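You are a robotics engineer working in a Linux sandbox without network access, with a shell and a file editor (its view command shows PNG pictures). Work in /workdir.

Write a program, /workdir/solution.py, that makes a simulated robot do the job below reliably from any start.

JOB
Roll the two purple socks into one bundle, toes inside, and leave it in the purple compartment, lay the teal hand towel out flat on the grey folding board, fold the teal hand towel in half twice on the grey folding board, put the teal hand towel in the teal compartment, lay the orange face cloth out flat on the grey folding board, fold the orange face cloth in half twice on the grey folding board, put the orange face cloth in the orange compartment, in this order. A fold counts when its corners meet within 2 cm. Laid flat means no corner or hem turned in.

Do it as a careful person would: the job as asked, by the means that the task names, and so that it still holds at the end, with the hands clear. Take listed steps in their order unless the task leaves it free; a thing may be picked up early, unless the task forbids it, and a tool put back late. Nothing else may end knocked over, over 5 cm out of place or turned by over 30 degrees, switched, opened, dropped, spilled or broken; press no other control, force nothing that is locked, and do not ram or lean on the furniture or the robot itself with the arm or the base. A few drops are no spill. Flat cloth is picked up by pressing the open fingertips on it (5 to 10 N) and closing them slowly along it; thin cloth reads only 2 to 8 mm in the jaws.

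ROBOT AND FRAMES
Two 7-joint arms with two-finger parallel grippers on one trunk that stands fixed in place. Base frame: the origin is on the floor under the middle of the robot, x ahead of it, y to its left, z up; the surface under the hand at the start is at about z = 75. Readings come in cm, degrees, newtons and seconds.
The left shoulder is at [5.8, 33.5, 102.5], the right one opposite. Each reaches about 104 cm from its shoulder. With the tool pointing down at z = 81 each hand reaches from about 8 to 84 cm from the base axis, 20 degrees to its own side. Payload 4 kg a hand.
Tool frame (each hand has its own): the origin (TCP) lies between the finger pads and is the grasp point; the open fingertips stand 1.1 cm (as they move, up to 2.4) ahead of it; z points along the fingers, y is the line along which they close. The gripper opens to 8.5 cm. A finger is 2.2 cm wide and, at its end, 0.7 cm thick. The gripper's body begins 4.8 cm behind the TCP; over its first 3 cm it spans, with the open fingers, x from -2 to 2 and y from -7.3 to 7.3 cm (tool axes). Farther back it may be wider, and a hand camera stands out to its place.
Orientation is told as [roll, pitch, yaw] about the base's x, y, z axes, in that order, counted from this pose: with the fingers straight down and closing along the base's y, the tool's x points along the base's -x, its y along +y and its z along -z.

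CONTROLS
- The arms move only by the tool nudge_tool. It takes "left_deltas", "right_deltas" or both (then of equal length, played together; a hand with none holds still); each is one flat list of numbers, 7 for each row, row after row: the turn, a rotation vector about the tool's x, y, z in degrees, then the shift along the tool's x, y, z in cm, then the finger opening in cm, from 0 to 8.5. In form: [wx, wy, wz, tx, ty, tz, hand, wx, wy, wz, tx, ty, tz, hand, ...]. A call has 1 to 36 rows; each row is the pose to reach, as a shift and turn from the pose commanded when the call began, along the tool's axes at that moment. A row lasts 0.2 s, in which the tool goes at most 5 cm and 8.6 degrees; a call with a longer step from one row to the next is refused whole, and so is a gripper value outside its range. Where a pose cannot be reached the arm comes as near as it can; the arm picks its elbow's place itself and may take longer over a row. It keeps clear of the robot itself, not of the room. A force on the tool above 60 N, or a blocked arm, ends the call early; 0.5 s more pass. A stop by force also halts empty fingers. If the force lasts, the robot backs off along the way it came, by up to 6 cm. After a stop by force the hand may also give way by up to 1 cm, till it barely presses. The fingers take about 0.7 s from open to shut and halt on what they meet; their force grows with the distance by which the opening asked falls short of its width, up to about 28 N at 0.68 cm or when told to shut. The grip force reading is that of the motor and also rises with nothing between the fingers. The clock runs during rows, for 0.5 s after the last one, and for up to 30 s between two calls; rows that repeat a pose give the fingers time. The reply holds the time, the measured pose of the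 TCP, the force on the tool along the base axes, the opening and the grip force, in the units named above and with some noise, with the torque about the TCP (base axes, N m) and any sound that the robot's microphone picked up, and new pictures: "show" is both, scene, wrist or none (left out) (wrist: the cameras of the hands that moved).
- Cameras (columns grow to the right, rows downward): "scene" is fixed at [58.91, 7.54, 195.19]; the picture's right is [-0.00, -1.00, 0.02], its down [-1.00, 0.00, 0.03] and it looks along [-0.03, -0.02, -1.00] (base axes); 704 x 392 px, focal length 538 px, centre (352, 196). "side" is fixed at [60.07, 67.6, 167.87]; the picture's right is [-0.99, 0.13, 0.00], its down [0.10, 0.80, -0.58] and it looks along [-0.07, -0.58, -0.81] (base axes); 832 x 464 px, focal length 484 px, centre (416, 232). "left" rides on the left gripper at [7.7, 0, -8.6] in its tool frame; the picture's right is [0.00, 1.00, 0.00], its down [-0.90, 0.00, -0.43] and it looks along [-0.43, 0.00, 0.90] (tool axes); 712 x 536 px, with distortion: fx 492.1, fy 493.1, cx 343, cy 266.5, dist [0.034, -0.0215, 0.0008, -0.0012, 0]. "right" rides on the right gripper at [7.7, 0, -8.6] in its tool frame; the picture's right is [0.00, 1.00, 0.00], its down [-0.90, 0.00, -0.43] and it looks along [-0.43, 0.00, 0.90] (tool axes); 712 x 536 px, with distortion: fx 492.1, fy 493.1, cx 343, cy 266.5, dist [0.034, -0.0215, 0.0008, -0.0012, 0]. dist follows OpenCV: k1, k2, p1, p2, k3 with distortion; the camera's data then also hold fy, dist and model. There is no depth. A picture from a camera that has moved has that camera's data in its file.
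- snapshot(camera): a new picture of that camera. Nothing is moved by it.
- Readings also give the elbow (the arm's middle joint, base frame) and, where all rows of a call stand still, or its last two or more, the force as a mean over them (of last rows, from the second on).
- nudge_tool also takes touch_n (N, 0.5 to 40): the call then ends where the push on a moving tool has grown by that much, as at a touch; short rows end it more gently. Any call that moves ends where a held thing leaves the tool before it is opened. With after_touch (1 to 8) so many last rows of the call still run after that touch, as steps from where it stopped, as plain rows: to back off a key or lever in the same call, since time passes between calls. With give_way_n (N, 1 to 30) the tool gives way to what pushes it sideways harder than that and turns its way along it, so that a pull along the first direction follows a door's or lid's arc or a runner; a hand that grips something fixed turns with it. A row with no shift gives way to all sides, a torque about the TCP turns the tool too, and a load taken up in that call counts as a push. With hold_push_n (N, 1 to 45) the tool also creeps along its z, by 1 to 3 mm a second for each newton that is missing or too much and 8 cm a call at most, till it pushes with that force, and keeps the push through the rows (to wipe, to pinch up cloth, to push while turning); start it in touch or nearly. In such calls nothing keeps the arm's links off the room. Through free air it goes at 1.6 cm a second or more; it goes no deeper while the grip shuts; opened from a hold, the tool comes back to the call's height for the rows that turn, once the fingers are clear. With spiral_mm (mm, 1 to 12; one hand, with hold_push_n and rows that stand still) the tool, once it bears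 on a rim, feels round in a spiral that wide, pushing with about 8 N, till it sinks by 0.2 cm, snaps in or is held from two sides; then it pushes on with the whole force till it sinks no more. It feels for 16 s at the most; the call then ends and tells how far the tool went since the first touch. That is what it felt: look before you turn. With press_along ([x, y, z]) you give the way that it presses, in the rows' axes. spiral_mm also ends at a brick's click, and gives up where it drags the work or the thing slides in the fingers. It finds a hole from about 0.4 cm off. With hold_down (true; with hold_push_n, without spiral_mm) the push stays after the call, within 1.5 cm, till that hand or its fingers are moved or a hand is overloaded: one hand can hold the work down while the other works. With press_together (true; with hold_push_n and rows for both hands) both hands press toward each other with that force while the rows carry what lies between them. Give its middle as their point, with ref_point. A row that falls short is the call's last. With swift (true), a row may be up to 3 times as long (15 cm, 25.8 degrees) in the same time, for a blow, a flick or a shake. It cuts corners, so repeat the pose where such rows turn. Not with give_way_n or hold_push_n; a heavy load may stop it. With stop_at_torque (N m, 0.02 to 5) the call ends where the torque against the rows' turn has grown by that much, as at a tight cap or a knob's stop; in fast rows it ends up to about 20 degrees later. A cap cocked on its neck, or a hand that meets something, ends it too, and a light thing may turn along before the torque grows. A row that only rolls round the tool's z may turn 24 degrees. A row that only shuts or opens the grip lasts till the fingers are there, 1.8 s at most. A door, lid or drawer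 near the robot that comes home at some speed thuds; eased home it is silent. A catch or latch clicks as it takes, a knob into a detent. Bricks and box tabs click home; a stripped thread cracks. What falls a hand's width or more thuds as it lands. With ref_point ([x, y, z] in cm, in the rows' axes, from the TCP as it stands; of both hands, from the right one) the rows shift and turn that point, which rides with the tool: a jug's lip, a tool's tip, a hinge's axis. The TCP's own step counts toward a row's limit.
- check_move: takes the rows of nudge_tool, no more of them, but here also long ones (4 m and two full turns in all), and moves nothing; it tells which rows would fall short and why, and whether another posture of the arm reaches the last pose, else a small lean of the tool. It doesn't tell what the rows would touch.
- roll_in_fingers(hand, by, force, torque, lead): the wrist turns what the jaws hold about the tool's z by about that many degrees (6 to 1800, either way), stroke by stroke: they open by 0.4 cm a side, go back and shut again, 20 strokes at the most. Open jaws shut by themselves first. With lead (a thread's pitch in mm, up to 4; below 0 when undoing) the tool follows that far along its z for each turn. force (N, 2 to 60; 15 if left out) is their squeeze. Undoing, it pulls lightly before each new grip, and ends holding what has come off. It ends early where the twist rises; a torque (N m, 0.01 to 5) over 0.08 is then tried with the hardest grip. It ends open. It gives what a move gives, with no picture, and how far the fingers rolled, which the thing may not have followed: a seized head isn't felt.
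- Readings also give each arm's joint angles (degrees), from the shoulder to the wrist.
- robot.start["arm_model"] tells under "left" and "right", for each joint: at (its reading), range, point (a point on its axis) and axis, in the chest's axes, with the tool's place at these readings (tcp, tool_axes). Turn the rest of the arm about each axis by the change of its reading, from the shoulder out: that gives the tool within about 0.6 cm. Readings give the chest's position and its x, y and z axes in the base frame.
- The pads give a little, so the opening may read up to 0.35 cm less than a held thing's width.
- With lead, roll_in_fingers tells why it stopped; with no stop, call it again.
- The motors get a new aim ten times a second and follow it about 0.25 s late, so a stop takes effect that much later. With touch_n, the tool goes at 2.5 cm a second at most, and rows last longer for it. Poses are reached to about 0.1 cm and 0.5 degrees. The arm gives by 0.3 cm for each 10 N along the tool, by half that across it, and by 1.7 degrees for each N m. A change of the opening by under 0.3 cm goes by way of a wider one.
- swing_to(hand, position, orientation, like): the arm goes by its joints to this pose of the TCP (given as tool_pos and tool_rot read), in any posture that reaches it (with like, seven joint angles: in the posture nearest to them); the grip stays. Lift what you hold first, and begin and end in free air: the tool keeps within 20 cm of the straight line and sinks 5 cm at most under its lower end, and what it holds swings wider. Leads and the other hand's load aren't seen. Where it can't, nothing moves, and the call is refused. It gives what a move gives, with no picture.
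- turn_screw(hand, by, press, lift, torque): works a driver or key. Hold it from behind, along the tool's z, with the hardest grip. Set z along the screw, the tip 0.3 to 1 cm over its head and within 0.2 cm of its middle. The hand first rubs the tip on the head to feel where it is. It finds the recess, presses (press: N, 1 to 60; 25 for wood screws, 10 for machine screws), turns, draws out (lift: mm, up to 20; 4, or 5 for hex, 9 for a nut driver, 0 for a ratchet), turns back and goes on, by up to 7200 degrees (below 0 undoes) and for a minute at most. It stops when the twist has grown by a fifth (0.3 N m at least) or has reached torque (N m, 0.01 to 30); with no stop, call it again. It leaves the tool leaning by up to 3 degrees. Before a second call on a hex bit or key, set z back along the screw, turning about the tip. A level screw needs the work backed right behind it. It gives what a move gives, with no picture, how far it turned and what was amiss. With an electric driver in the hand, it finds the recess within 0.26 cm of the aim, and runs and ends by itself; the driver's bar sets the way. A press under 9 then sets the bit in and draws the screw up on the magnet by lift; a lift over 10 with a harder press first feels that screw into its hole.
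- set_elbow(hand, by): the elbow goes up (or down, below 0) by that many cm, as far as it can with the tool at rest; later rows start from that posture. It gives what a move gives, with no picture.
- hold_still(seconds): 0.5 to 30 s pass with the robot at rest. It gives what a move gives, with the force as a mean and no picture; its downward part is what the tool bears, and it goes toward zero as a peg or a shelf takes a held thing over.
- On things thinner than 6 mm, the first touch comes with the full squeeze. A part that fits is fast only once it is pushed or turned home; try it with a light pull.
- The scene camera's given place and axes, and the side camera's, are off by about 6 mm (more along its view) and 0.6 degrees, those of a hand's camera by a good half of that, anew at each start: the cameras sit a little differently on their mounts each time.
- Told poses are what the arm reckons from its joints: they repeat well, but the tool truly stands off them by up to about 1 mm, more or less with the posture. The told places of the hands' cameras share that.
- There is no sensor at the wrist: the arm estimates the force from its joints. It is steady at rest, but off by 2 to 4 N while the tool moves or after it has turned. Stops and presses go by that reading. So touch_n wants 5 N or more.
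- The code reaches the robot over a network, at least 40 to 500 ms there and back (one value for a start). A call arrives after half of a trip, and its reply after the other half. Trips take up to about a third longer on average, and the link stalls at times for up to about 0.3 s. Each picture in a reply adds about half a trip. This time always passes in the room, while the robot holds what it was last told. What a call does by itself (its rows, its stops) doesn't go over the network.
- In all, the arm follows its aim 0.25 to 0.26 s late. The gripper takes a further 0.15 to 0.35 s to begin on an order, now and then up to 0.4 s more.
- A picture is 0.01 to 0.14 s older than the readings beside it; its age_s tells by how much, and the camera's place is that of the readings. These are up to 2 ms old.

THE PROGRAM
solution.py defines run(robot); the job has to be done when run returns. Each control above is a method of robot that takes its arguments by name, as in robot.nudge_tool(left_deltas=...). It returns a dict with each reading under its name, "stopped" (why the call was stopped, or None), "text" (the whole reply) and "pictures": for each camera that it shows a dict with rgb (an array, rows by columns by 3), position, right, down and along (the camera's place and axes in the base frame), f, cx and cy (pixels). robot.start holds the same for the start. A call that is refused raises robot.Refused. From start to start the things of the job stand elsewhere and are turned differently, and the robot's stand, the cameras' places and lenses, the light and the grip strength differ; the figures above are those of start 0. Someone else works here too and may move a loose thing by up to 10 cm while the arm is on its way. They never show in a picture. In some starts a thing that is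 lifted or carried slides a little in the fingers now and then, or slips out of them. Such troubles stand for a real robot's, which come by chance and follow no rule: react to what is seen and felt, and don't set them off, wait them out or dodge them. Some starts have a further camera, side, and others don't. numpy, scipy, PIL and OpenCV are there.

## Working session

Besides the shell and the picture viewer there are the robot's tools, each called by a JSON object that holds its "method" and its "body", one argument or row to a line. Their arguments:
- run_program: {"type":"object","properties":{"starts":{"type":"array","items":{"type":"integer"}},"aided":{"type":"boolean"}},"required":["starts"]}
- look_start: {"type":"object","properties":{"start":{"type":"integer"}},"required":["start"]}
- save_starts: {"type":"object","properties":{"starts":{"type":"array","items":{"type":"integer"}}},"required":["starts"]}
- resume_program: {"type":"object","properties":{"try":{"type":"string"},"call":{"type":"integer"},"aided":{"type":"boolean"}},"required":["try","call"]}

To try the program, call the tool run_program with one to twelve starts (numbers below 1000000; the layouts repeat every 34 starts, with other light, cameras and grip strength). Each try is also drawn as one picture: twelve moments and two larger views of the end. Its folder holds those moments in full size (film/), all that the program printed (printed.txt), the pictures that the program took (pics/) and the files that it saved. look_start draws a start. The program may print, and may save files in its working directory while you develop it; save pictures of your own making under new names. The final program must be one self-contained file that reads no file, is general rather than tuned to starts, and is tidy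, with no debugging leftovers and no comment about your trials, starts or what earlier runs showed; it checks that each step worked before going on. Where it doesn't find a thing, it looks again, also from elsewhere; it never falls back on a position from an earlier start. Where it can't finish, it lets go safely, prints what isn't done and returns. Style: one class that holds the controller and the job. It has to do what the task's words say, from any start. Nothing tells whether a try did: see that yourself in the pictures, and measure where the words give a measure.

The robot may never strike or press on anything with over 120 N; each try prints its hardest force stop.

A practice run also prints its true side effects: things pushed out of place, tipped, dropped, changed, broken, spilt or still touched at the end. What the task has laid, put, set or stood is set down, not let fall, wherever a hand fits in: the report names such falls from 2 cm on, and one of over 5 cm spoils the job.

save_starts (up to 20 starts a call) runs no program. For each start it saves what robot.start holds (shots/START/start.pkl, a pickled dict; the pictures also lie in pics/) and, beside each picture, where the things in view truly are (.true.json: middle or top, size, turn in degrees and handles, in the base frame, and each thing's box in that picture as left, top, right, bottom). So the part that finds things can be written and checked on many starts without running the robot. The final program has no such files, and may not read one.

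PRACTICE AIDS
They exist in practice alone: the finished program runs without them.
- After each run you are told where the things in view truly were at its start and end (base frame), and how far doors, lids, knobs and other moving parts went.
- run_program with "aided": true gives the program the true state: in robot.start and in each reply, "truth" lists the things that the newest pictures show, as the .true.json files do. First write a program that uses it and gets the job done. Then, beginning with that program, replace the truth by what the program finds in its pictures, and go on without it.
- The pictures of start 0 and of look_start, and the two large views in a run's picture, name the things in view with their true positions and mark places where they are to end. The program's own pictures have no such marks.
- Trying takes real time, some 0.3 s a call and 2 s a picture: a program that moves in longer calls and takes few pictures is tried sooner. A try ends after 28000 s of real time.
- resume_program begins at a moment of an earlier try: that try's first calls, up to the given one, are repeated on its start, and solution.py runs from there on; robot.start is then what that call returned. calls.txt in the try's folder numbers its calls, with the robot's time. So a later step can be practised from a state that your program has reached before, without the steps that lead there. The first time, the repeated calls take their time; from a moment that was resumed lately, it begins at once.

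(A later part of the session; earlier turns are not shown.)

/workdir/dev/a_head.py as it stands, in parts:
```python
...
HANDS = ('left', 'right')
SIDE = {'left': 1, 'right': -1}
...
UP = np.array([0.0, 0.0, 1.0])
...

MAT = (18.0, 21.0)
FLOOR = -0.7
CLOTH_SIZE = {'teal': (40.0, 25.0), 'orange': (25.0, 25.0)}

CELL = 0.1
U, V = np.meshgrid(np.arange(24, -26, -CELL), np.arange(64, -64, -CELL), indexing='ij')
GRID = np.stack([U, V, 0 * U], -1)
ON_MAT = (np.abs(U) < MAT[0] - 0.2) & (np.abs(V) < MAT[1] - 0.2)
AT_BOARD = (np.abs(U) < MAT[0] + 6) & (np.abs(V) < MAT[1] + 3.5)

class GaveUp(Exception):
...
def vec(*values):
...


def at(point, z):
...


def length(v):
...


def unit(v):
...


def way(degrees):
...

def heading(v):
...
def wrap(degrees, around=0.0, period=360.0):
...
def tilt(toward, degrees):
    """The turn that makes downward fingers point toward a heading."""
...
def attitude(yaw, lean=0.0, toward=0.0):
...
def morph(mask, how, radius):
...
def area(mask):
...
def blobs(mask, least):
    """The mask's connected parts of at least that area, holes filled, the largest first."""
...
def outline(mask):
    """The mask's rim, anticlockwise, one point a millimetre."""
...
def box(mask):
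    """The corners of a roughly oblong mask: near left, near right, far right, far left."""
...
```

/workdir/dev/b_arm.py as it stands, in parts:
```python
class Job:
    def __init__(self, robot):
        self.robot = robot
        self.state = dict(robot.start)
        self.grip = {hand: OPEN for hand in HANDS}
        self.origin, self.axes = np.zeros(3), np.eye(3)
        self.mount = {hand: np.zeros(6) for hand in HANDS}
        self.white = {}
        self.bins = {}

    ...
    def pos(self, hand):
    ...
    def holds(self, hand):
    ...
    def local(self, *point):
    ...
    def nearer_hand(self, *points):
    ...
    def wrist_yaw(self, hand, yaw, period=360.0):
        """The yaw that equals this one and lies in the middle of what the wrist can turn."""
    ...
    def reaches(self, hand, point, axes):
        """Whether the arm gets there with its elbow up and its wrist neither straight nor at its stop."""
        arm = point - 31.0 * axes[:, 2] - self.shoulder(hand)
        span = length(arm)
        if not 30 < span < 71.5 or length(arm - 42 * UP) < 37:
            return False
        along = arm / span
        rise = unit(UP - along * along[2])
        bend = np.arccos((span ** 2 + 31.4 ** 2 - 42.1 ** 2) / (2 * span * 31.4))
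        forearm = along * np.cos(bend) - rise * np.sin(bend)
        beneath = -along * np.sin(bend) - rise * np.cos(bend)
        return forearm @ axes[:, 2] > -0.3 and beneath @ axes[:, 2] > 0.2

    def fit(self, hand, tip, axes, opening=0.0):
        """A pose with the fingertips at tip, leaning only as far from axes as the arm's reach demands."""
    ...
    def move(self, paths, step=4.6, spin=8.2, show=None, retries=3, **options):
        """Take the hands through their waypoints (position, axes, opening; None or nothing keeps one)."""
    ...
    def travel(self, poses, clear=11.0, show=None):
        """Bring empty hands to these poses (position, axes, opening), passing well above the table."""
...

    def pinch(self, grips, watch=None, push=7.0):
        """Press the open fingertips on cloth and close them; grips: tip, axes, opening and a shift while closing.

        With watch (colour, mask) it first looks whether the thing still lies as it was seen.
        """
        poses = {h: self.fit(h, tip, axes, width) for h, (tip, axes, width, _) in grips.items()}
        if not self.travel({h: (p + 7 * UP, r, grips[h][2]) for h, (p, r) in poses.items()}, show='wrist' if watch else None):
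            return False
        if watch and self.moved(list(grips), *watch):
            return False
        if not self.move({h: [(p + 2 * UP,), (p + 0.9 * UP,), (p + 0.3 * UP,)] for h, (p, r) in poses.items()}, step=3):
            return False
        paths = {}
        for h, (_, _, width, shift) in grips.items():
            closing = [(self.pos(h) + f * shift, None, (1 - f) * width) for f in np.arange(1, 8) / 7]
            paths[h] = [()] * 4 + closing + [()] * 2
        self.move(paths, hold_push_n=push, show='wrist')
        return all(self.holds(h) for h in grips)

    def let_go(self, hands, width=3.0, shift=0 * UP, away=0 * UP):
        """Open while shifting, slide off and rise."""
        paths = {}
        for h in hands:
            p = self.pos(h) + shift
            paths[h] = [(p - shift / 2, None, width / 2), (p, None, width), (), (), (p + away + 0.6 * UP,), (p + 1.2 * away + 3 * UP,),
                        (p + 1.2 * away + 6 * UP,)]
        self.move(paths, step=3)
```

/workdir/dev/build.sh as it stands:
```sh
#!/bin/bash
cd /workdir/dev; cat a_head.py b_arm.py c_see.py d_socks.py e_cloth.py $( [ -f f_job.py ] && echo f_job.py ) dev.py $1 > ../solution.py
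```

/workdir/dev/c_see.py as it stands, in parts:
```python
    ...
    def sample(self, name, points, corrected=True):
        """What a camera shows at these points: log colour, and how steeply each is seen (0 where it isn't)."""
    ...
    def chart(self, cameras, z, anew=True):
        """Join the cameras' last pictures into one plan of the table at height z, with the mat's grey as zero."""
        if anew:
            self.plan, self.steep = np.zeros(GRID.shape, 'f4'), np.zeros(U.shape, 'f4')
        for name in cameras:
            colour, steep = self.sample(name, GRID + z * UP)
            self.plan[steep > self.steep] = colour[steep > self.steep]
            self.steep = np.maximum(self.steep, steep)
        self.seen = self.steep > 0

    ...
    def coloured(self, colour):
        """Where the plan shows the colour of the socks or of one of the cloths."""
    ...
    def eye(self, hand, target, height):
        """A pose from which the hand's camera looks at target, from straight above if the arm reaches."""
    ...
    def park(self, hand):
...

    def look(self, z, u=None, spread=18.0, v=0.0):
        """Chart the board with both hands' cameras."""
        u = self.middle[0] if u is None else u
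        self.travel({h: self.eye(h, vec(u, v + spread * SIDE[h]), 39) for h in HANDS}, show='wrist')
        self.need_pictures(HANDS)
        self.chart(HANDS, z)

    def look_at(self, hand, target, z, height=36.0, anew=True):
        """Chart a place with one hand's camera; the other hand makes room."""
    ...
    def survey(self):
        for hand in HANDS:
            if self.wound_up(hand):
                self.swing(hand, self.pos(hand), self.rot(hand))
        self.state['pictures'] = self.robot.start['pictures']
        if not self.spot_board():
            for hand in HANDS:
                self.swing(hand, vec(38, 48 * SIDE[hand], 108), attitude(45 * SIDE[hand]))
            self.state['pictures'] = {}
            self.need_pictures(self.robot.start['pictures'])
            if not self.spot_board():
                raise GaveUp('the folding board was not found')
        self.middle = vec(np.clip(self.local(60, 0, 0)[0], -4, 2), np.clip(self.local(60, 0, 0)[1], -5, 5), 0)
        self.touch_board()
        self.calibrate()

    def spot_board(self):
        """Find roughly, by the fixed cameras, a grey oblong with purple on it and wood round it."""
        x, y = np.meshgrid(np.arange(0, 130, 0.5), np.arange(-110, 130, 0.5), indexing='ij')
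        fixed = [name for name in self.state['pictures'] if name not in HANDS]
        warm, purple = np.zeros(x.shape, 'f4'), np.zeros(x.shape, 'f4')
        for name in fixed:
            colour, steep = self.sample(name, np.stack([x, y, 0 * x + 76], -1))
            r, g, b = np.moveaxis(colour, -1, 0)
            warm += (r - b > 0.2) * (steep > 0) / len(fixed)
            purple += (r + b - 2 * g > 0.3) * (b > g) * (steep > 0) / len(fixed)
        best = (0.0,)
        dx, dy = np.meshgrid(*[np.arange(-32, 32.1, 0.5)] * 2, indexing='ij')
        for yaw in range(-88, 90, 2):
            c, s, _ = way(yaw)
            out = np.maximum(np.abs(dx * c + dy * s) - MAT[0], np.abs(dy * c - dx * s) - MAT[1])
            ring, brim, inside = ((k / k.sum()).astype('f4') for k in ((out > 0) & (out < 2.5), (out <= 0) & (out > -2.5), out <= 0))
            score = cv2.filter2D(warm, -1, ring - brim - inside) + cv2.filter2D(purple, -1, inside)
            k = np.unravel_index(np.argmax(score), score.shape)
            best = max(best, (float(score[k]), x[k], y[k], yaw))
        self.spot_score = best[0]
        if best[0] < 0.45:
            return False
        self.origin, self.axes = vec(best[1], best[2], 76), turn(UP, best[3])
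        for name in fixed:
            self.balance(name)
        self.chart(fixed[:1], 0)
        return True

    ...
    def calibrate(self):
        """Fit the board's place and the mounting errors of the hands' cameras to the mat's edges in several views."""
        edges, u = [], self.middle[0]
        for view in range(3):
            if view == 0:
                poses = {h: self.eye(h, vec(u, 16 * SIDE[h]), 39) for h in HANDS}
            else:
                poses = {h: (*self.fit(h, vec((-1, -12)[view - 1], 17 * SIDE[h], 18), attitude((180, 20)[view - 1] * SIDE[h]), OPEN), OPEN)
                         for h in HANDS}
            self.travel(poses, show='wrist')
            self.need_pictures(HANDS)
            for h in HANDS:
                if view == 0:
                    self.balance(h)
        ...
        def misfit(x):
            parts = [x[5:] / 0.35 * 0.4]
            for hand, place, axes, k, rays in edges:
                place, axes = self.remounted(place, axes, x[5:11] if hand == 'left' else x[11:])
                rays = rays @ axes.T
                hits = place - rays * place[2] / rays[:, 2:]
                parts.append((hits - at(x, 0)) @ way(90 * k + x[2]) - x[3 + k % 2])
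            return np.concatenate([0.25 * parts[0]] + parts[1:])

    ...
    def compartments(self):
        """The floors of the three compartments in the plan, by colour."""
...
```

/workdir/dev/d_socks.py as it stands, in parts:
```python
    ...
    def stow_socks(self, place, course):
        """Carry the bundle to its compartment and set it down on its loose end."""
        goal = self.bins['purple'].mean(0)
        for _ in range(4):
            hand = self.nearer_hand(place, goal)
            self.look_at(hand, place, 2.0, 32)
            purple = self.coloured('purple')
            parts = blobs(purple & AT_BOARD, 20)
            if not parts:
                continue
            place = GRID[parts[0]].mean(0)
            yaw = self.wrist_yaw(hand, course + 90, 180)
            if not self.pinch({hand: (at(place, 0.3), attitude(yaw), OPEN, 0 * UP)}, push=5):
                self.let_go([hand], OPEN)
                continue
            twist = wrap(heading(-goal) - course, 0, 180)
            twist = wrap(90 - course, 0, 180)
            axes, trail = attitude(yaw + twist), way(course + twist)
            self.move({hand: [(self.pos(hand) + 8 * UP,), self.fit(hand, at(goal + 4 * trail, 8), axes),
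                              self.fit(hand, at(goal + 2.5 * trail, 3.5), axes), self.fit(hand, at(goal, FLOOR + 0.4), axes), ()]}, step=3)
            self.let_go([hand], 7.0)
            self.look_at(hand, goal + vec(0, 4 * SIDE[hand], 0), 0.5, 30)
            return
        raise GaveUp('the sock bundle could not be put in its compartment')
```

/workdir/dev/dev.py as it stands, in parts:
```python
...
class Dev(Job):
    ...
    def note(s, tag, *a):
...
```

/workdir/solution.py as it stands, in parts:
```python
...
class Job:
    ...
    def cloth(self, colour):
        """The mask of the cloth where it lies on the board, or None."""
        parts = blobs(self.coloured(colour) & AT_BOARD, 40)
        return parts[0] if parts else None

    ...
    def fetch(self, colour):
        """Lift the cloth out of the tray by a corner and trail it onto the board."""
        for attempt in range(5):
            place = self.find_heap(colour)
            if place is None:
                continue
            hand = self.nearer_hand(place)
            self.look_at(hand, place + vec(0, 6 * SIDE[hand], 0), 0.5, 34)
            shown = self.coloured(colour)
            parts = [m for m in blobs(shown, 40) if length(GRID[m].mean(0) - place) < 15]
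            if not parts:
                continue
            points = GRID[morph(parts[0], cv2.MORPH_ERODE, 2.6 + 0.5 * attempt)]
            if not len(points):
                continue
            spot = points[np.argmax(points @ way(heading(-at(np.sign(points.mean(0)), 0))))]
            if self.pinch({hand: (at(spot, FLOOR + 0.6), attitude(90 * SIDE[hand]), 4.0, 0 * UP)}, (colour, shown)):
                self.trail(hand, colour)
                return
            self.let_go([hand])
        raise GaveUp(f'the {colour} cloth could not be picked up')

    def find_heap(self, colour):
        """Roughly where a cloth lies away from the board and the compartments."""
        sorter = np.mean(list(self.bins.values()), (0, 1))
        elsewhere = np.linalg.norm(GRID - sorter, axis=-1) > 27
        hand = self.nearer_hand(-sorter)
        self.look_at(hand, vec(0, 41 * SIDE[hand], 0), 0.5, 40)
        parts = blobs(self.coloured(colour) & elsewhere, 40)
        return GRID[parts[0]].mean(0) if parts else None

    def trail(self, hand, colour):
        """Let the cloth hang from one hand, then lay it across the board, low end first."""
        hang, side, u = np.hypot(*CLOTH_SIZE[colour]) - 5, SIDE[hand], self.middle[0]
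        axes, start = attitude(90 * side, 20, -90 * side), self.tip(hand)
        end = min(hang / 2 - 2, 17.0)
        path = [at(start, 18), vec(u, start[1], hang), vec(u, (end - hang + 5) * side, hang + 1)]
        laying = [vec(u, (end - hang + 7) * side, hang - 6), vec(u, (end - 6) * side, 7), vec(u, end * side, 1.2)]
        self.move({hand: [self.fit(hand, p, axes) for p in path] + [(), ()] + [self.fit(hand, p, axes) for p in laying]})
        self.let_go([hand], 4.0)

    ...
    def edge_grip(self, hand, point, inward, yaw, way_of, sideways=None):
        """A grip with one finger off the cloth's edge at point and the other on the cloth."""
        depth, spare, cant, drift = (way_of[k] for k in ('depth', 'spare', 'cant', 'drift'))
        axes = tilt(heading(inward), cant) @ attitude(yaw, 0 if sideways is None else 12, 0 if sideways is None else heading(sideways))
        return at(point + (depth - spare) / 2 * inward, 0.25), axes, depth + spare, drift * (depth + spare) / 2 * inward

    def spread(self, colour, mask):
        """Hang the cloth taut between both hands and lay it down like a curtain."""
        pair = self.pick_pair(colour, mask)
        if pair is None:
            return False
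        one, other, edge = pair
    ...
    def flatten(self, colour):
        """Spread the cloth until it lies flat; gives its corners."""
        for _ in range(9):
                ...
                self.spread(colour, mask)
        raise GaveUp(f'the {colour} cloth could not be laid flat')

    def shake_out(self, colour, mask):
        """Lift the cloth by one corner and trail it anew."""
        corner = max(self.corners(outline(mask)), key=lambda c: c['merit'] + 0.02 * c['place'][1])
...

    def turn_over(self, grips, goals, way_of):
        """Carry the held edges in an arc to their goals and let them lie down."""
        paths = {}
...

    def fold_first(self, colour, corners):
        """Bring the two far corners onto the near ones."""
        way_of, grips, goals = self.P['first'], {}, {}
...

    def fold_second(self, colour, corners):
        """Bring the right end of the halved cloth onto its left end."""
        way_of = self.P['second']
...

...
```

View /workdir/pics/m.jpg

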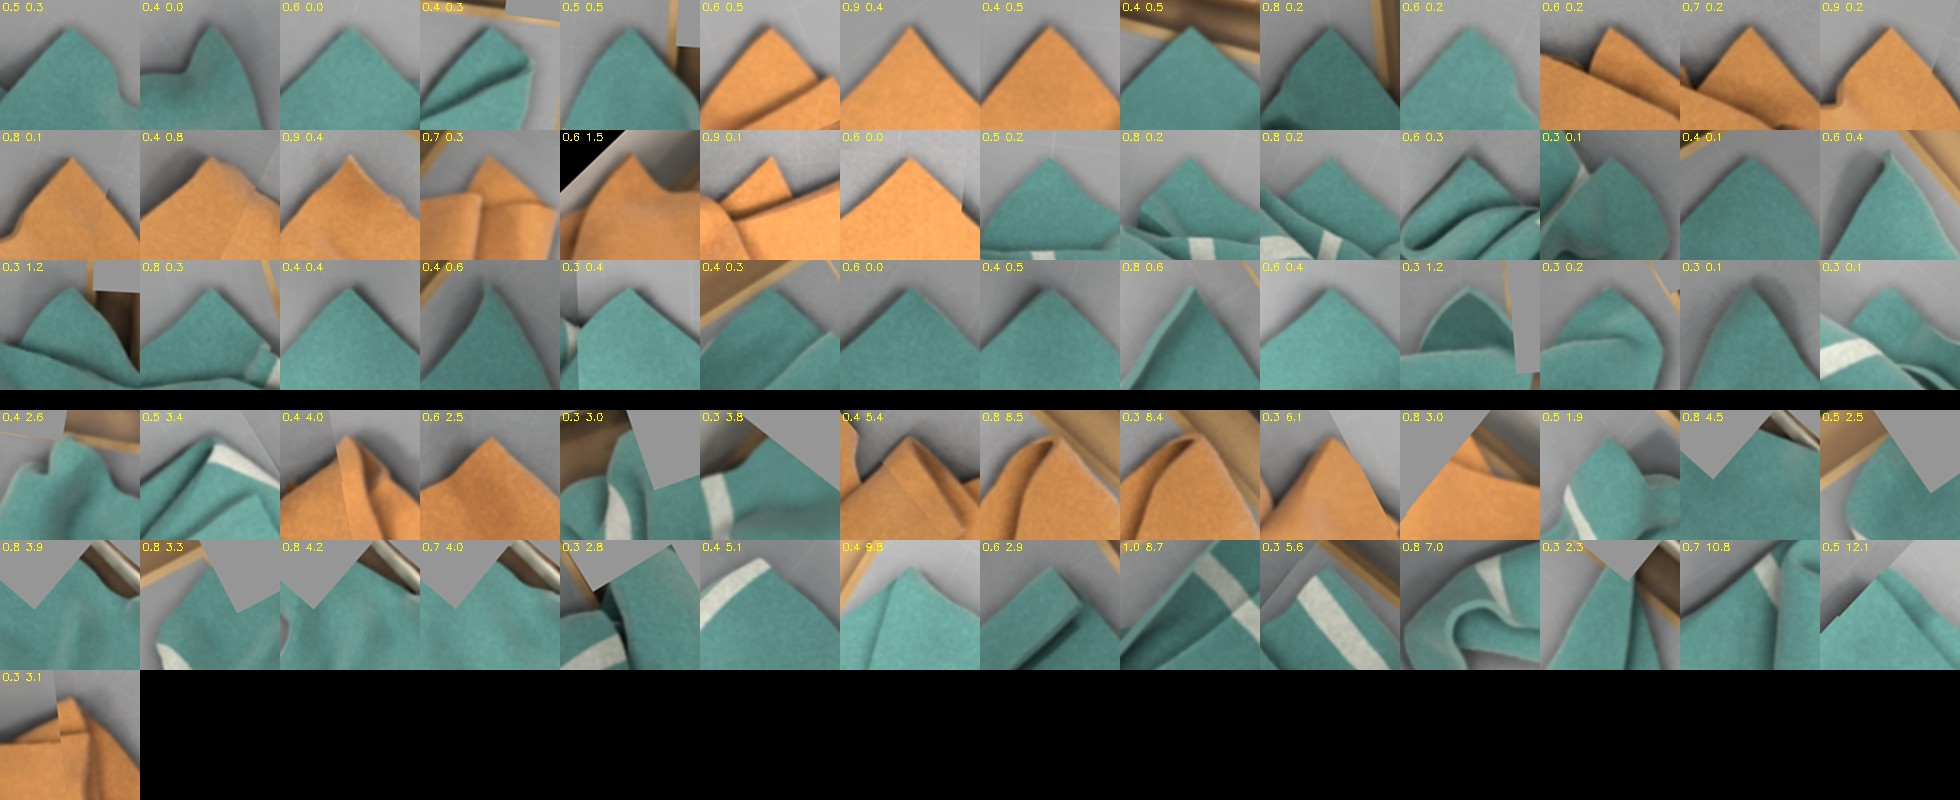

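```bash
cd /workdir/dev; grep -h SURVEY ../runs/007_start*/log.txt | cut -c18-190; cp e_cloth.py old/e_cloth_007.py
python3 - <<'E'
import re
def sub(f,a,b,n=1):
    s=open(f).read(); assert s.count(a)>=1,(f,a); open(f,'w').write(s.replace(a,b) if n==0 else s.replace(a,b,n))
sub('a_head.py',"MAT = (18.0, 21.0)\nFLOOR = -0.7\nCLOTH_SIZE = {'teal': (40.0, 25.0), 'orange': (25.0, 25.0)}",
 "MAT = (18.5, 21.45)\nBACK = 19.6\nFLOOR = -0.7\nCLOTH_SIZE = {'teal': (39.5, 24.5), 'orange': (24.5, 24.5)}\nHAND_HULL = ((0, 5.0, -6, 1.5), (0, -5.0, -6, 1.5), (7.7, 0, -9, 3.5), (0, 0, -14, 5.0), (0, 0, -31, 6.5))")
sub('a_head.py',"ON_MAT = (np.abs(U) < MAT[0] - 0.2) & (np.abs(V) < MAT[1] - 0.2)\nAT_BOARD = (np.abs(U) < MAT[0] + 6) & (np.abs(V) < MAT[1] + 3.5)",
 "ON_MAT = (np.abs(U) < MAT[0] - 0.6) & (np.abs(V) < MAT[1] - 0.6)\nAT_BOARD = (np.abs(U) < MAT[0] + 5.5) & (np.abs(V) < MAT[1] + 3)")
sub('b_arm.py','''        """Whether the arm gets there with its elbow up and its wrist neither straight nor at its stop."""
''','''        """Whether the arm gets there: elbow up, wrist neither straight nor at its stop, hand clear of the wall."""
        if any(point[0] + axes[0] @ ball[:3] + ball[3] > BACK for ball in HAND_HULL):
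            return False
''')
sub('b_arm.py',"def let_go(self, hands, width=3.0, shift=0 * UP, away=0 * UP):","def let_go(self, hands, width=3.0, shift=0 * UP, away=0 * UP):")
sub('b_arm.py',"push=7.0):","push=7.5):")
sub('c_see.py',"""            self.plan, self.steep = np.zeros(GRID.shape, 'f4'), np.zeros(U.shape, 'f4')
        for name in cameras:
            colour, steep = self.sample(name, GRID + z * UP)
            self.plan[steep > self.steep] = colour[steep > self.steep]
""","""            self.plan, self.steep, self.crease = np.zeros(GRID.shape, 'f4'), np.zeros(U.shape, 'f4'), np.zeros(U.shape, 'f4')
        for name in cameras:
            colour, steep = self.sample(name, GRID + z * UP)
            better = steep > self.steep
            self.plan[better] = colour[better]
            self.crease[better] = ndimage.gaussian_gradient_magnitude(colour.mean(-1), 1.0)[better] / CELL
""")
sub('c_see.py','''    def look(self, z, u=None, spread=18.0, v=0.0):
        """Chart the board with both hands' cameras."""
        u = self.middle[0] if u is None else u
        self.travel({h: self.eye(h, vec(u, v + spread * SIDE[h]), 39) for h in HANDS}, show='wrist')
''','''    def look(self, z, targets=(vec(-2, 18), vec(-2, -18)), height=39.0):
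        """Chart the board with both hands' cameras."""
        self.travel({h: self.eye(h, target, height) for h, target in zip(HANDS, targets)}, show='wrist')
''')
sub('c_see.py',"        self.middle = vec(np.clip(self.local(60, 0, 0)[0], -4, 2), np.clip(self.local(60, 0, 0)[1], -5, 5), 0)\n","")
sub('c_see.py',"edges, u = [], self.middle[0]","edges = []")
sub('c_see.py',"self.eye(h, vec(u, 16 * SIDE[h]), 39)","self.eye(h, vec(-2, 16 * SIDE[h]), 39)")
sub('c_see.py',"parts = [x[5:] / 0.35 * 0.4]","parts = [np.r_[8 * (x[3:5] - MAT), x[5:]] * 0.28]")
sub('c_see.py',"return np.concatenate([0.25 * parts[0]] + parts[1:])","return np.concatenate(parts)")
sub('c_see.py',"np.abs(dx * c + dy * s) - MAT[0], np.abs(dy * c - dx * s) - MAT[1])","np.abs(dx * c + dy * s) - MAT[0], np.abs(dy * c - dx * s) - MAT[1]) + 0.5")
sub('d_socks.py',"            twist = wrap(heading(-goal) - course, 0, 180)\n","")
E
cat > e_cloth.py <<'E'
    # Laying a cloth flat

    def cloth(self, colour):
        """The mask of the cloth where it lies on the board, or None."""
        parts = blobs(self.coloured(colour) & AT_BOARD, 40)
        return parts[0] if parts else None

    def corners(self, mask):
        """The pointed places of an outline, each with how much it looks like one of the cloth's own corners."""
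        rim, found = outline(mask), []
        creases = GRID[morph(mask, cv2.MORPH_ERODE, 0.5) & (self.crease > 0.3)]
        unseen = GRID[morph(mask, cv2.MORPH_DILATE, 0.3) & ~(self.seen & AT_BOARD)]
        ahead, behind = np.roll(rim, -18, 0) - rim, np.roll(rim, 18, 0) - rim
        angles = np.degrees(np.arctan2(np.cross(ahead, behind)[:, 2], (ahead * behind).sum(1))) % 360
        for i in np.flatnonzero((angles == ndimage.minimum_filter1d(angles, 31, mode='wrap')) & (angles < 140)):
            around = np.roll(rim, -i, 0) - rim[i]
            edges = [unit(around[s * 28] - around[s * 6]) for s in (1, -1)]
            spread, point = (abs(wrap(heading(a) - heading(b))) for a, b in (edges, around[[5, -5]]))
            plain = np.sort(np.r_[np.linalg.norm(creases - rim[i], axis=1), [6.0] * 9])[8]
            cut = (np.linalg.norm(unseen - rim[i], axis=1) < 1.5).any()
            odds = 0.4 - abs(spread - 86) / 35 - (point - 100) / 35 + 0.7 * min(plain, 3.5) - 0.9 - 2 * cut
            found.append({'index': i, 'place': rim[i], 'inward': unit(edges[0] + edges[1]), 'plain': plain,
                          'merit': 1 / (1 + np.exp(-odds)), 'x': (spread, point, plain, cut)})
        return found

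    def fetch(self, colour, place=None):
        """Lift the cloth out of the tray, or from where it lies, and trail it onto the board."""
        for attempt in range(5):
            place = self.find_heap(colour)
            if place is None:
                continue
            hand = self.nearer_hand(place)
            self.look_at(hand, place + vec(0, 6 * SIDE[hand], 0), 0.5, 34)
            shown = self.coloured(colour)
            parts = [m for m in blobs(shown, 40) if length(GRID[m].mean(0) - place) < 15]
            if not parts:
                continue
            points = GRID[morph(parts[0], cv2.MORPH_ERODE, 2.6 + 0.5 * attempt)]
            if not len(points):
                continue
            spot = points[np.argmax(points @ way(heading(-at(np.sign(points.mean(0)), 0))))]
            if self.pinch({hand: (at(spot, FLOOR + 0.6), attitude(90 * SIDE[hand]), 4.0, 0 * UP)}, (colour, shown)):
                self.trail(hand, colour, 0.7)
                return
            self.let_go([hand])
        raise GaveUp(f'the {colour} cloth could not be picked up')

    def find_heap(self, colour):
        """Roughly where a cloth lies away from the board and the compartments."""
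        sorter = np.mean(list(self.bins.values()), (0, 1))
        elsewhere = np.linalg.norm(GRID - sorter, axis=-1) > 27
        hand = self.nearer_hand(-sorter)
        self.look_at(hand, vec(0, 41 * SIDE[hand], 0), 0.5, 40)
        parts = blobs(self.coloured(colour) & elsewhere, 40)
        return GRID[parts[0]].mean(0) if parts else None

    def trail(self, hand, colour, merit):
        """Let the cloth hang from one hand, then lay it across the board, low end first."""
        other = HANDS[hand == 'left']
        self.travel({other: self.park(other)})
        hang, side = np.hypot(*CLOTH_SIZE[colour]) - 4, SIDE[hand]
        axes, start = attitude(90 * side, 20, -90 * side), self.tip(hand)
        end = min(hang / 2 - 1, 17.0)
        path = [at(start, max(start[2], 18)), vec(-2, start[1], hang), vec(-2, (end - hang + 5) * side, hang + 1)]
        laying = [vec(-2, (end - hang + 7) * side, hang - 6), vec(-2, (end - 6) * side, 7), vec(-2, end * side, 1.2)]
        self.move({hand: [self.fit(hand, p, axes) for p in path] + [(), ()] + [self.fit(hand, p, axes) for p in laying]})
        self.last_held, self.missed = [(self.tip(hand), merit)], []
        self.let_go([hand], 4.0)

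    def misses(self, place):
        return sum(length(place - p) < 4 for p in self.missed)

    def pick_pair(self, colour, mask):
        """Two corners by which to hang the cloth, at best the ends of a long edge; and whether that edge lies free."""
        rim, (long, short) = outline(mask), CLOTH_SIZE[colour]
        corners = [c for c in self.corners(mask) if -MAT[0] - 3 < c['place'][0] < MAT[0] + 1]
        nearly_flat = area(mask) > 0.78 * long * short
        for corner in corners:
            corner['held'] = False
        for place, merit in self.last_held if corners and not nearly_flat else []:
            corner = min(corners, key=lambda c: length(c['place'] - place) - 3 * c['merit'])
            if length(corner['place'] - place) < 7:
                corner.update(held=True, merit=max(corner['merit'], 0.9 * merit))
        best = (0.0, None)
        for one in corners:
            for other in corners:
                chord = other['place'] - one['place']
                span, along = length(chord), unit(chord)
                if length(chord + 4.2 * (other['inward'] - one['inward'])) < 14:
                    continue
                arc = np.roll(rim, -one['index'], 0)[:(other['index'] - one['index']) % len(rim)]
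                straight = np.abs(np.cross(arc - one['place'], along)[:, 2]).max() < 2.5 + nearly_flat
                edge = straight and -6 < span - long < 1.5
                both = min(one['merit'], other['merit'])
                score = 1 + one['merit'] + other['merit'] + 0.3 * along[1] ** 2
                score += np.interp(span - long, (-15, -5, 1, 3), (0, 0.6, 0.6, 0.1))
                score += (0, 0.3, -0.7)[one['held'] + other['held']]
                score += edge * (both + 2 * nearly_flat + 0.1 * along[1] * -1)
                score -= 0.6 * (straight and long > short + 5 and abs(span - short) < 2.5)
                score -= sum(0.6 * self.misses(c['place']) + 0.1 * max(4.5 - c['plain'], 0) * (not c['held']) for c in (one, other))
                if score > best[0]:
                    best = score, (one, other, edge)
        return best[1]

    def edge_grip(self, point, inward, yaw, depth, cant, drift, sideways=None):
        """A grip with one finger off the cloth's edge at point and the other on the cloth."""
        spare = 0.9
        axes = tilt(heading(inward), cant) @ attitude(yaw, 0 if sideways is None else 12, 0 if sideways is None else heading(sideways))
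        return at(point + (depth - spare) / 2 * inward, 0.25), axes, depth + spare, drift * (depth + spare) / 2 * inward

    def spread(self, colour, mask, one, other, edge):
        """Hang the cloth taut between both hands and lay it down like a curtain."""
        long, short = CLOTH_SIZE[colour]
        inward = np.cross(UP, unit(other['place'] - one['place']))
        held = dict(zip(HANDS, sorted((one, other), key=lambda c: -c['place'][1])))
        line = heading(held['left']['place'] - held['right']['place'])
        way_of, grips = self.P['lay'], {}
        for h, corner in held.items():
            yaw, along, misses = line - 90 + 90 * SIDE[h], -SIDE[h] * way(line), self.misses(corner['place'])
            if edge and corner['merit'] > 0.55 and corner['plain'] > 4 and area(mask) > 0.56 * long * short and not misses:
                grips[h] = self.edge_grip(corner['place'] + 1.6 * along, inward, yaw, way_of['depth'], 4, way_of['drift'], along)
            else:
                spot = corner['place'] + (4.2 + 0.7 * misses) * corner['inward']
                grips[h] = at(spot, 0.6), attitude(yaw, 12, heading(along)), min(4.8 + 1.5 * misses, 8), 0 * UP
        gap = length(grips['left'][0] - grips['right'][0])
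        for h, (tip, axes, width, shift) in grips.items():
            grips[h] = tip, tilt(line + 90 + 90 * SIDE[h], np.clip(3 * (20 - gap), 0, 18)) @ axes, width, shift

        def carry(*stations, **options):
            return self.move({h: [self.fit(h, centre + SIDE[h] * span / 2 * way(line),
                                           attitude(line - 90 + 90 * SIDE[h], np.clip(72 - 3 * span, 12, 30), line + 90 + 90 * SIDE[h]))
                                  for centre, line, span in stations] + [()] for h in HANDS}, **options)

        if self.pinch(grips, (colour, self.coloured(colour))):
            self.move({h: [(self.pos(h) + 3 * UP,), (), ()] for h in HANDS}, step=1.5)
        if not all(map(self.holds, HANDS)):
            self.missed += [held[h]['place'] for h in HANDS if not self.holds(h)]
            self.move({h: [(self.pos(h) - np.clip(self.tip(h)[2] - 1.5, 0, 2.5) * self.holds(h) * UP,)] for h in HANDS})
            self.let_go(HANDS, 4.5)
            return
        centre, span = (self.tip('left') + self.tip('right')) / 2, max(length(self.tip('left') - self.tip('right')) - 2, 14)
        hang, v = short - 1.5 if edge else short + 5, np.clip(self.local(60, 0, 0)[1], long / 2 - 19.5, 19.5 - long / 2) * 0.7
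        high = vec(4, v, hang + 6)
        carry((at(centre, 9), line, span), ((at(centre, 9) + high) / 2, (line + 90) / 2, span), (high, 90, span))
        most = long - 2.5 if edge else np.hypot(long, short) - 5
        if all(map(self.holds, HANDS)) and most > span:
            self.move({h: [(self.pos(h) + vec(0, SIDE[h] * (most - span) / 2, 0),)] for h in HANDS}, step=0.4, touch_n=5, retries=0)
        span = length(self.tip('left') - self.tip('right'))
        self.note('span', span)
        for h in HANDS:
            if self.holds(h) and not all(map(self.holds, HANDS)):
                self.trail(h, colour, held[h]['merit'])
                return
        taut = span > long - 2
        span = min(span - 1.0, 39)
        profile = ((11.5, hang + 5), (11.5, hang), (-2.5, 9.5), (-10.5, 2.6), (way_of['end'], way_of['height']))
        carry(*[(vec(u, v, z), 90, span) for u, z in profile], step=3)
        self.last_held, self.missed = [(self.tip(h), 0.9 if taut else held[h]['merit']) for h in HANDS], []
        self.let_go(HANDS, 3.6, vec(-1.8 * way_of['shift'], 0, 0))

    def lies_flat(self, colour, mask):
        """Whether the cloth shows whole with sharp corners, square to the board, long side across, and all on the board."""
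        long, short = CLOTH_SIZE[colour]
        corners, rim = box(mask), outline(mask)
        sides = np.linalg.norm(corners - np.roll(corners, -1, 0), axis=1)
        blunt = []
        for corner in corners:
            around = np.roll(rim, -np.argmin(np.linalg.norm(rim - corner, axis=1)), 0) - corner
            blunt.append(abs(wrap(heading(around[22]) - heading(around[-22]))))
        self.note('sides', sides, area(mask), np.array(blunt), corners[:, :2].ravel())
        return (area(mask) > 0.955 * long * short and np.abs(sides - (long, short, long, short)).max() < 1.4 and max(blunt) < 112
                and abs(wrap(heading(corners[0] - corners[1]) - 90)) < 12 and corners[:, 0].max() < 15
                and (np.abs(corners[:, :2]) < np.add(MAT, 0.6)).all())

    def flatten(self, colour):
        """Spread the cloth until it lies flat; gives its corners."""
        for _ in range(14):
            self.look(0.5)
            mask = self.cloth(colour)
            if mask is None:
                self.fetch(colour)
            elif self.lies_flat(colour, mask):
                return box(mask)
            else:
                pair = self.pick_pair(colour, mask)
                if pair is None or len(self.missed) > 3:
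                    self.shake_out(colour, mask)
                else:
                    self.spread(colour, mask, *pair)
        raise GaveUp(f'the {colour} cloth could not be laid flat')

    def shake_out(self, colour, mask):
        """Lift the cloth by one corner and trail it anew."""
        corner = max(self.corners(mask), key=lambda c: c['merit'] - 0.4 * self.misses(c['place']) - 0.1 * max(c['place'][0] - 13, 0))
        misses = self.misses(corner['place'])
        spot = corner['place'] + (4.2 + 0.7 * misses) * corner['inward']
        hand = self.nearer_hand(spot, 0 * UP)
        other = HANDS[hand == 'left']
        self.travel({other: self.park(other)})
        if self.pinch({hand: (at(spot, 0.6), attitude(90 * SIDE[hand]), min(4.8 + 1.5 * misses, 8), 0 * UP)}):
            self.trail(hand, colour, corner['merit'])
        else:
            self.missed.append(corner['place'])
            self.let_go([hand], 4.5)

    # Folding and putting away

    def turn_over(self, grips, goals, cant, height, lean):
        """Carry the held edges in an arc to their goals and let them lie down."""
        paths = {}
        for h, goal in goals.items():
            start = at(self.tip(h), 0)
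            course, rise = unit(goal - start), length(goal - start) / 2
            paths[h] = [self.fit(h, start + f * (goal - start) + (z * rise + f * height) * UP,
                                 tilt(heading(course), -cant - lean * min(1.4 * f, 1)) @ grips[h][1])
                        for f, z in ((0.08, 0.3), (0.3, 0.72), (0.55, 0.82), (0.8, 0.52), (0.95, 0.16), (1, 0))] + [()]
        self.move(paths, step=2.5, show='wrist')
        self.note('put')
        if lean:
            opening = tilt(heading(course), -lean) @ course
            self.let_go(list(goals), 3.0, -1.0 * opening, 1.5 * course)
        else:
            self.let_go(list(goals), 3.6, 1.7 * course)

    def fold_first(self, colour, corners):
        """Bring the two far corners onto the near ones."""
        way_of, grips, goals = self.P['first'], {}, {}
        for h, (far, near, far_other, near_other) in zip(HANDS, (corners[[3, 0, 2, 1]], corners[[2, 1, 3, 0]])):
            inward, along = unit(near - far), unit(far_other - far)
            yaw = wrap(heading(inward) - 180) + 90 * SIDE[h]
            grips[h] = self.edge_grip(far + 1.5 * along, inward, yaw, way_of['depth'], way_of['cant'], way_of['drift'], along)
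            goals[h] = near + 1.5 * unit(near_other - near) - (way_of['depth'] + way_of['short']) * inward
        if not self.pinch(grips, (colour, self.coloured(colour))):
            self.let_go(HANDS)
            return False
        self.note('pinched')
        self.turn_over(grips, goals, way_of['cant'], way_of['height'], 0)
        return True

    def fold_second(self, colour, corners):
        """Bring the right end of the halved cloth onto its left end."""
        way_of = self.P['second']
        start = corners[1] + way_of['aside'] * unit(corners[2] - corners[1])
        goal = corners[0] + way_of['aside'] * unit(corners[3] - corners[0])
        inward = unit(goal - start)
        hand = self.nearer_hand(start, goal + vec(0, 8, 0))
        other = HANDS[hand == 'left']
        yaw = self.wrist_yaw(hand, heading(inward) + 90, 180)
        grips = {hand: self.edge_grip(start, inward, yaw, way_of['depth'], way_of['cant'], way_of['drift'])}
        shown = self.coloured(colour)
        self.travel({other: self.park(other)})
        if not self.pinch(grips, (colour, shown)):
            self.let_go([hand])
            return False
        self.note('pinched')
        self.turn_over(grips, {hand: goal - (way_of['depth'] + way_of['short']) * inward}, way_of['cant'], way_of['height'], way_of['lean'])
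        return True

    def stroke(self, spot, shift, z, push):
        """Slide the top layer along with a closed fingertip."""
        hand = self.nearer_hand(spot)
        other = HANDS[hand == 'left']
        point, axes = self.fit(hand, at(spot, z), attitude(self.wrist_yaw(hand, 45 * SIDE[hand], 180)))
        self.travel({hand: (point + 4 * UP, axes, 0), other: self.park(other)})
        self.move({hand: [(point,)]}, step=1.5)
        self.move({hand: [()] * 4 + [(self.pos(hand) + shift,), (), ()]}, step=0.4, hold_push_n=push)
        self.move({hand: [(self.pos(hand) + 1 * UP,), (self.pos(hand) + 6 * UP,)]})

    def stow_cloth(self, colour, corners):
        """Take the folded cloth by its spine and draw it, trailing, over the wall into its compartment."""
        way_of = self.P['stow']
        spine, free = corners[1:3].mean(0), corners[[0, 3]].mean(0)
        inward, size = unit(free - spine), length(free - spine)
        goal = self.bins[colour].mean(0)
        hand = self.nearer_hand(spine, goal)
        other = HANDS[hand == 'left']
        yaw = self.wrist_yaw(hand, heading(inward) + 90, 180)
        shown = self.coloured(colour)
        self.travel({other: self.park(other)})
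        if not self.pinch({hand: self.edge_grip(spine, inward, yaw, way_of['depth'], 12, way_of['drift'])}, (colour, shown)):
            self.let_go([hand])
            return False
        self.note('pinched')
        tow = 0.65 * size
        tail = at(self.tip(hand), 0) + tow * inward
        end = goal[1] - size / 2 + way_of['short']
        run, path = tail[1] + MAT[1] - 2, []
        for v in np.linspace(tail[1] - 2, end + tow, 16):
            f = min((tail[1] - v) / run, 1)
            ahead = unit(vec((goal[0] - tail[0]) * 6 * f * (1 - f) / run, -1, 0) - inward * max(1 - 5 * f, 0))
            tip = vec(tail[0] + (goal[0] - tail[0]) * f * f * (3 - 2 * f), v, 0) + tow * ahead
            z = np.interp(-tip[1], (-tail[1] + tow, 19, -end - 3.5, -end), (2.5, way_of['lift'], way_of['lift'] - 0.5, FLOOR + way_of['height']))
            axes = attitude(yaw + wrap(heading(-ahead) - heading(inward)), way_of['lean'], heading(-ahead))
            path.append(self.fit(hand, at(tip, z), axes))
        self.move({hand: path[:8]}, step=2, show='wrist')
        self.note('hanging')
        self.move({hand: path[8:] + [()]}, step=2, show='wrist')
        self.note('put')
        self.let_go([hand], 2.8, vec(0, 0.4, 0))
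        self.look_at(hand, goal + vec(-3, size / 2 - 2, 0) * 0.5, 0.8, 32)
        return True


E
sed -i 's/        self.bins = {}/        self.bins = {}\n        self.last_held, self.missed = [], []/' b_arm.py a_head.py; grep -n last_held a_head.py b_arm.py
```

```text
SURVEY score 1.08 fit [0.01, -0.12, -0.14, 18.52, 21.36, 0.18, -0.34, -0.37, 0.01, 0.15, 0.34, -0.21, 0.32, 0.45, -0.02, -0.16, 0.16] rms 0.009 458
SURVEY score 1.14 fit [-0.25, 0.33, -0.09, 18.35, 21.55, 0.12, -0.15, -0.84, -0.06, 0.01, -0.06, -0.23, -0.17, 0.04, -0.64, -0.31, 0.08] rms 0.014 458
SURVEY score 0.84 fit [1.69, -0.94, -3.3, 18.46, 21.34, -0.34, 0.26, -0.04, -0.2, 0.15, -0.01, -0.11, -0.49, -0.28, 0.0, -0.37, -0.08] rms 0.011 455
SURVEY score 1.02 fit [1.14, 0.4, 0.2, 18.42, 21.26, 0.03, 0.13, 0.07, 0.19, 0.03, 0.06, 0.06, -0.36, -0.09, 0.31, -0.13, -0.31] rms 0.011 472
SURVEY score 1.16 fit [1.26, 0.74, 0.12, 18.58, 21.36, -0.02, 0.0, 0.43, -0.06, -0.02, -0.1, -0.03, -0.24, -0.89, 0.13, -0.3, -0.14] rms 0.008 468
SURVEY score 1.14 fit [0.08, 0.66, -0.21, 18.54, 21.54, 0.22, 0.28, -0.66, 0.22, -0.13, 0.08, 0.14, 0.15, 0.13, -0.2, 0.26, 0.07] rms 0.013 455
SURVEY score 1.06 fit [1.0, 0.24, 0.17, 18.73, 21.51, -0.04, -0.06, -0.79, -0.37, 0.1, -0.39, -0.04, -0.31, -0.67, -0.24, 0.11, -0.55] rms 0.013 466
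SURVEY score 1.12 fit [1.03, -0.32, 0.14, 18.36, 21.52, -0.37, 0.39, -0.1, -0.15, -0.15, -0.08, -0.19, -0.4, -0.28, -0.14, 0.15, 0.16] rms 0.010 462
SURVEY score 1.05 fit [-0.44, 0.3, 1.98, 18.51, 21.33, 0.17, 0.07, 0.49, 0.08, 0.15, -0.14, -0.26, 0.33, -0.18, -0.25, -0.12, -0.14] rms 0.010 447
SURVEY score 1.03 fit [-1.08, -0.79, -0.04, 18.18, 21.48, -0.12, 0.08, -0.25, -0.06, -0.07, 0.1, -0.08, 0.05, 0.47, 0.01, -0.0, 0.24] rms 0.008 441
URVEY score 1.03 fit [-0.92, -0.44, -0.98, 18.62, 21.44, -0.22, -0.22, -0.14, -0.35, -0.04, -0.11, -0.1, 0.19, -1.16, -0.38, 0.42, 0.09] rms 0.018 440
SURVEY score 0.99 fit [0.47, 0.24, -0.21, 18.59, 21.32, -0.48, -0.21, 0.48, 0.53, 0.3, 0.1, -0.07, -0.05, -0.87, -0.12, 0.0, 0.11] rms 0.018 461
b_arm.py:11:        self.last_held, self.missed = [], []
```

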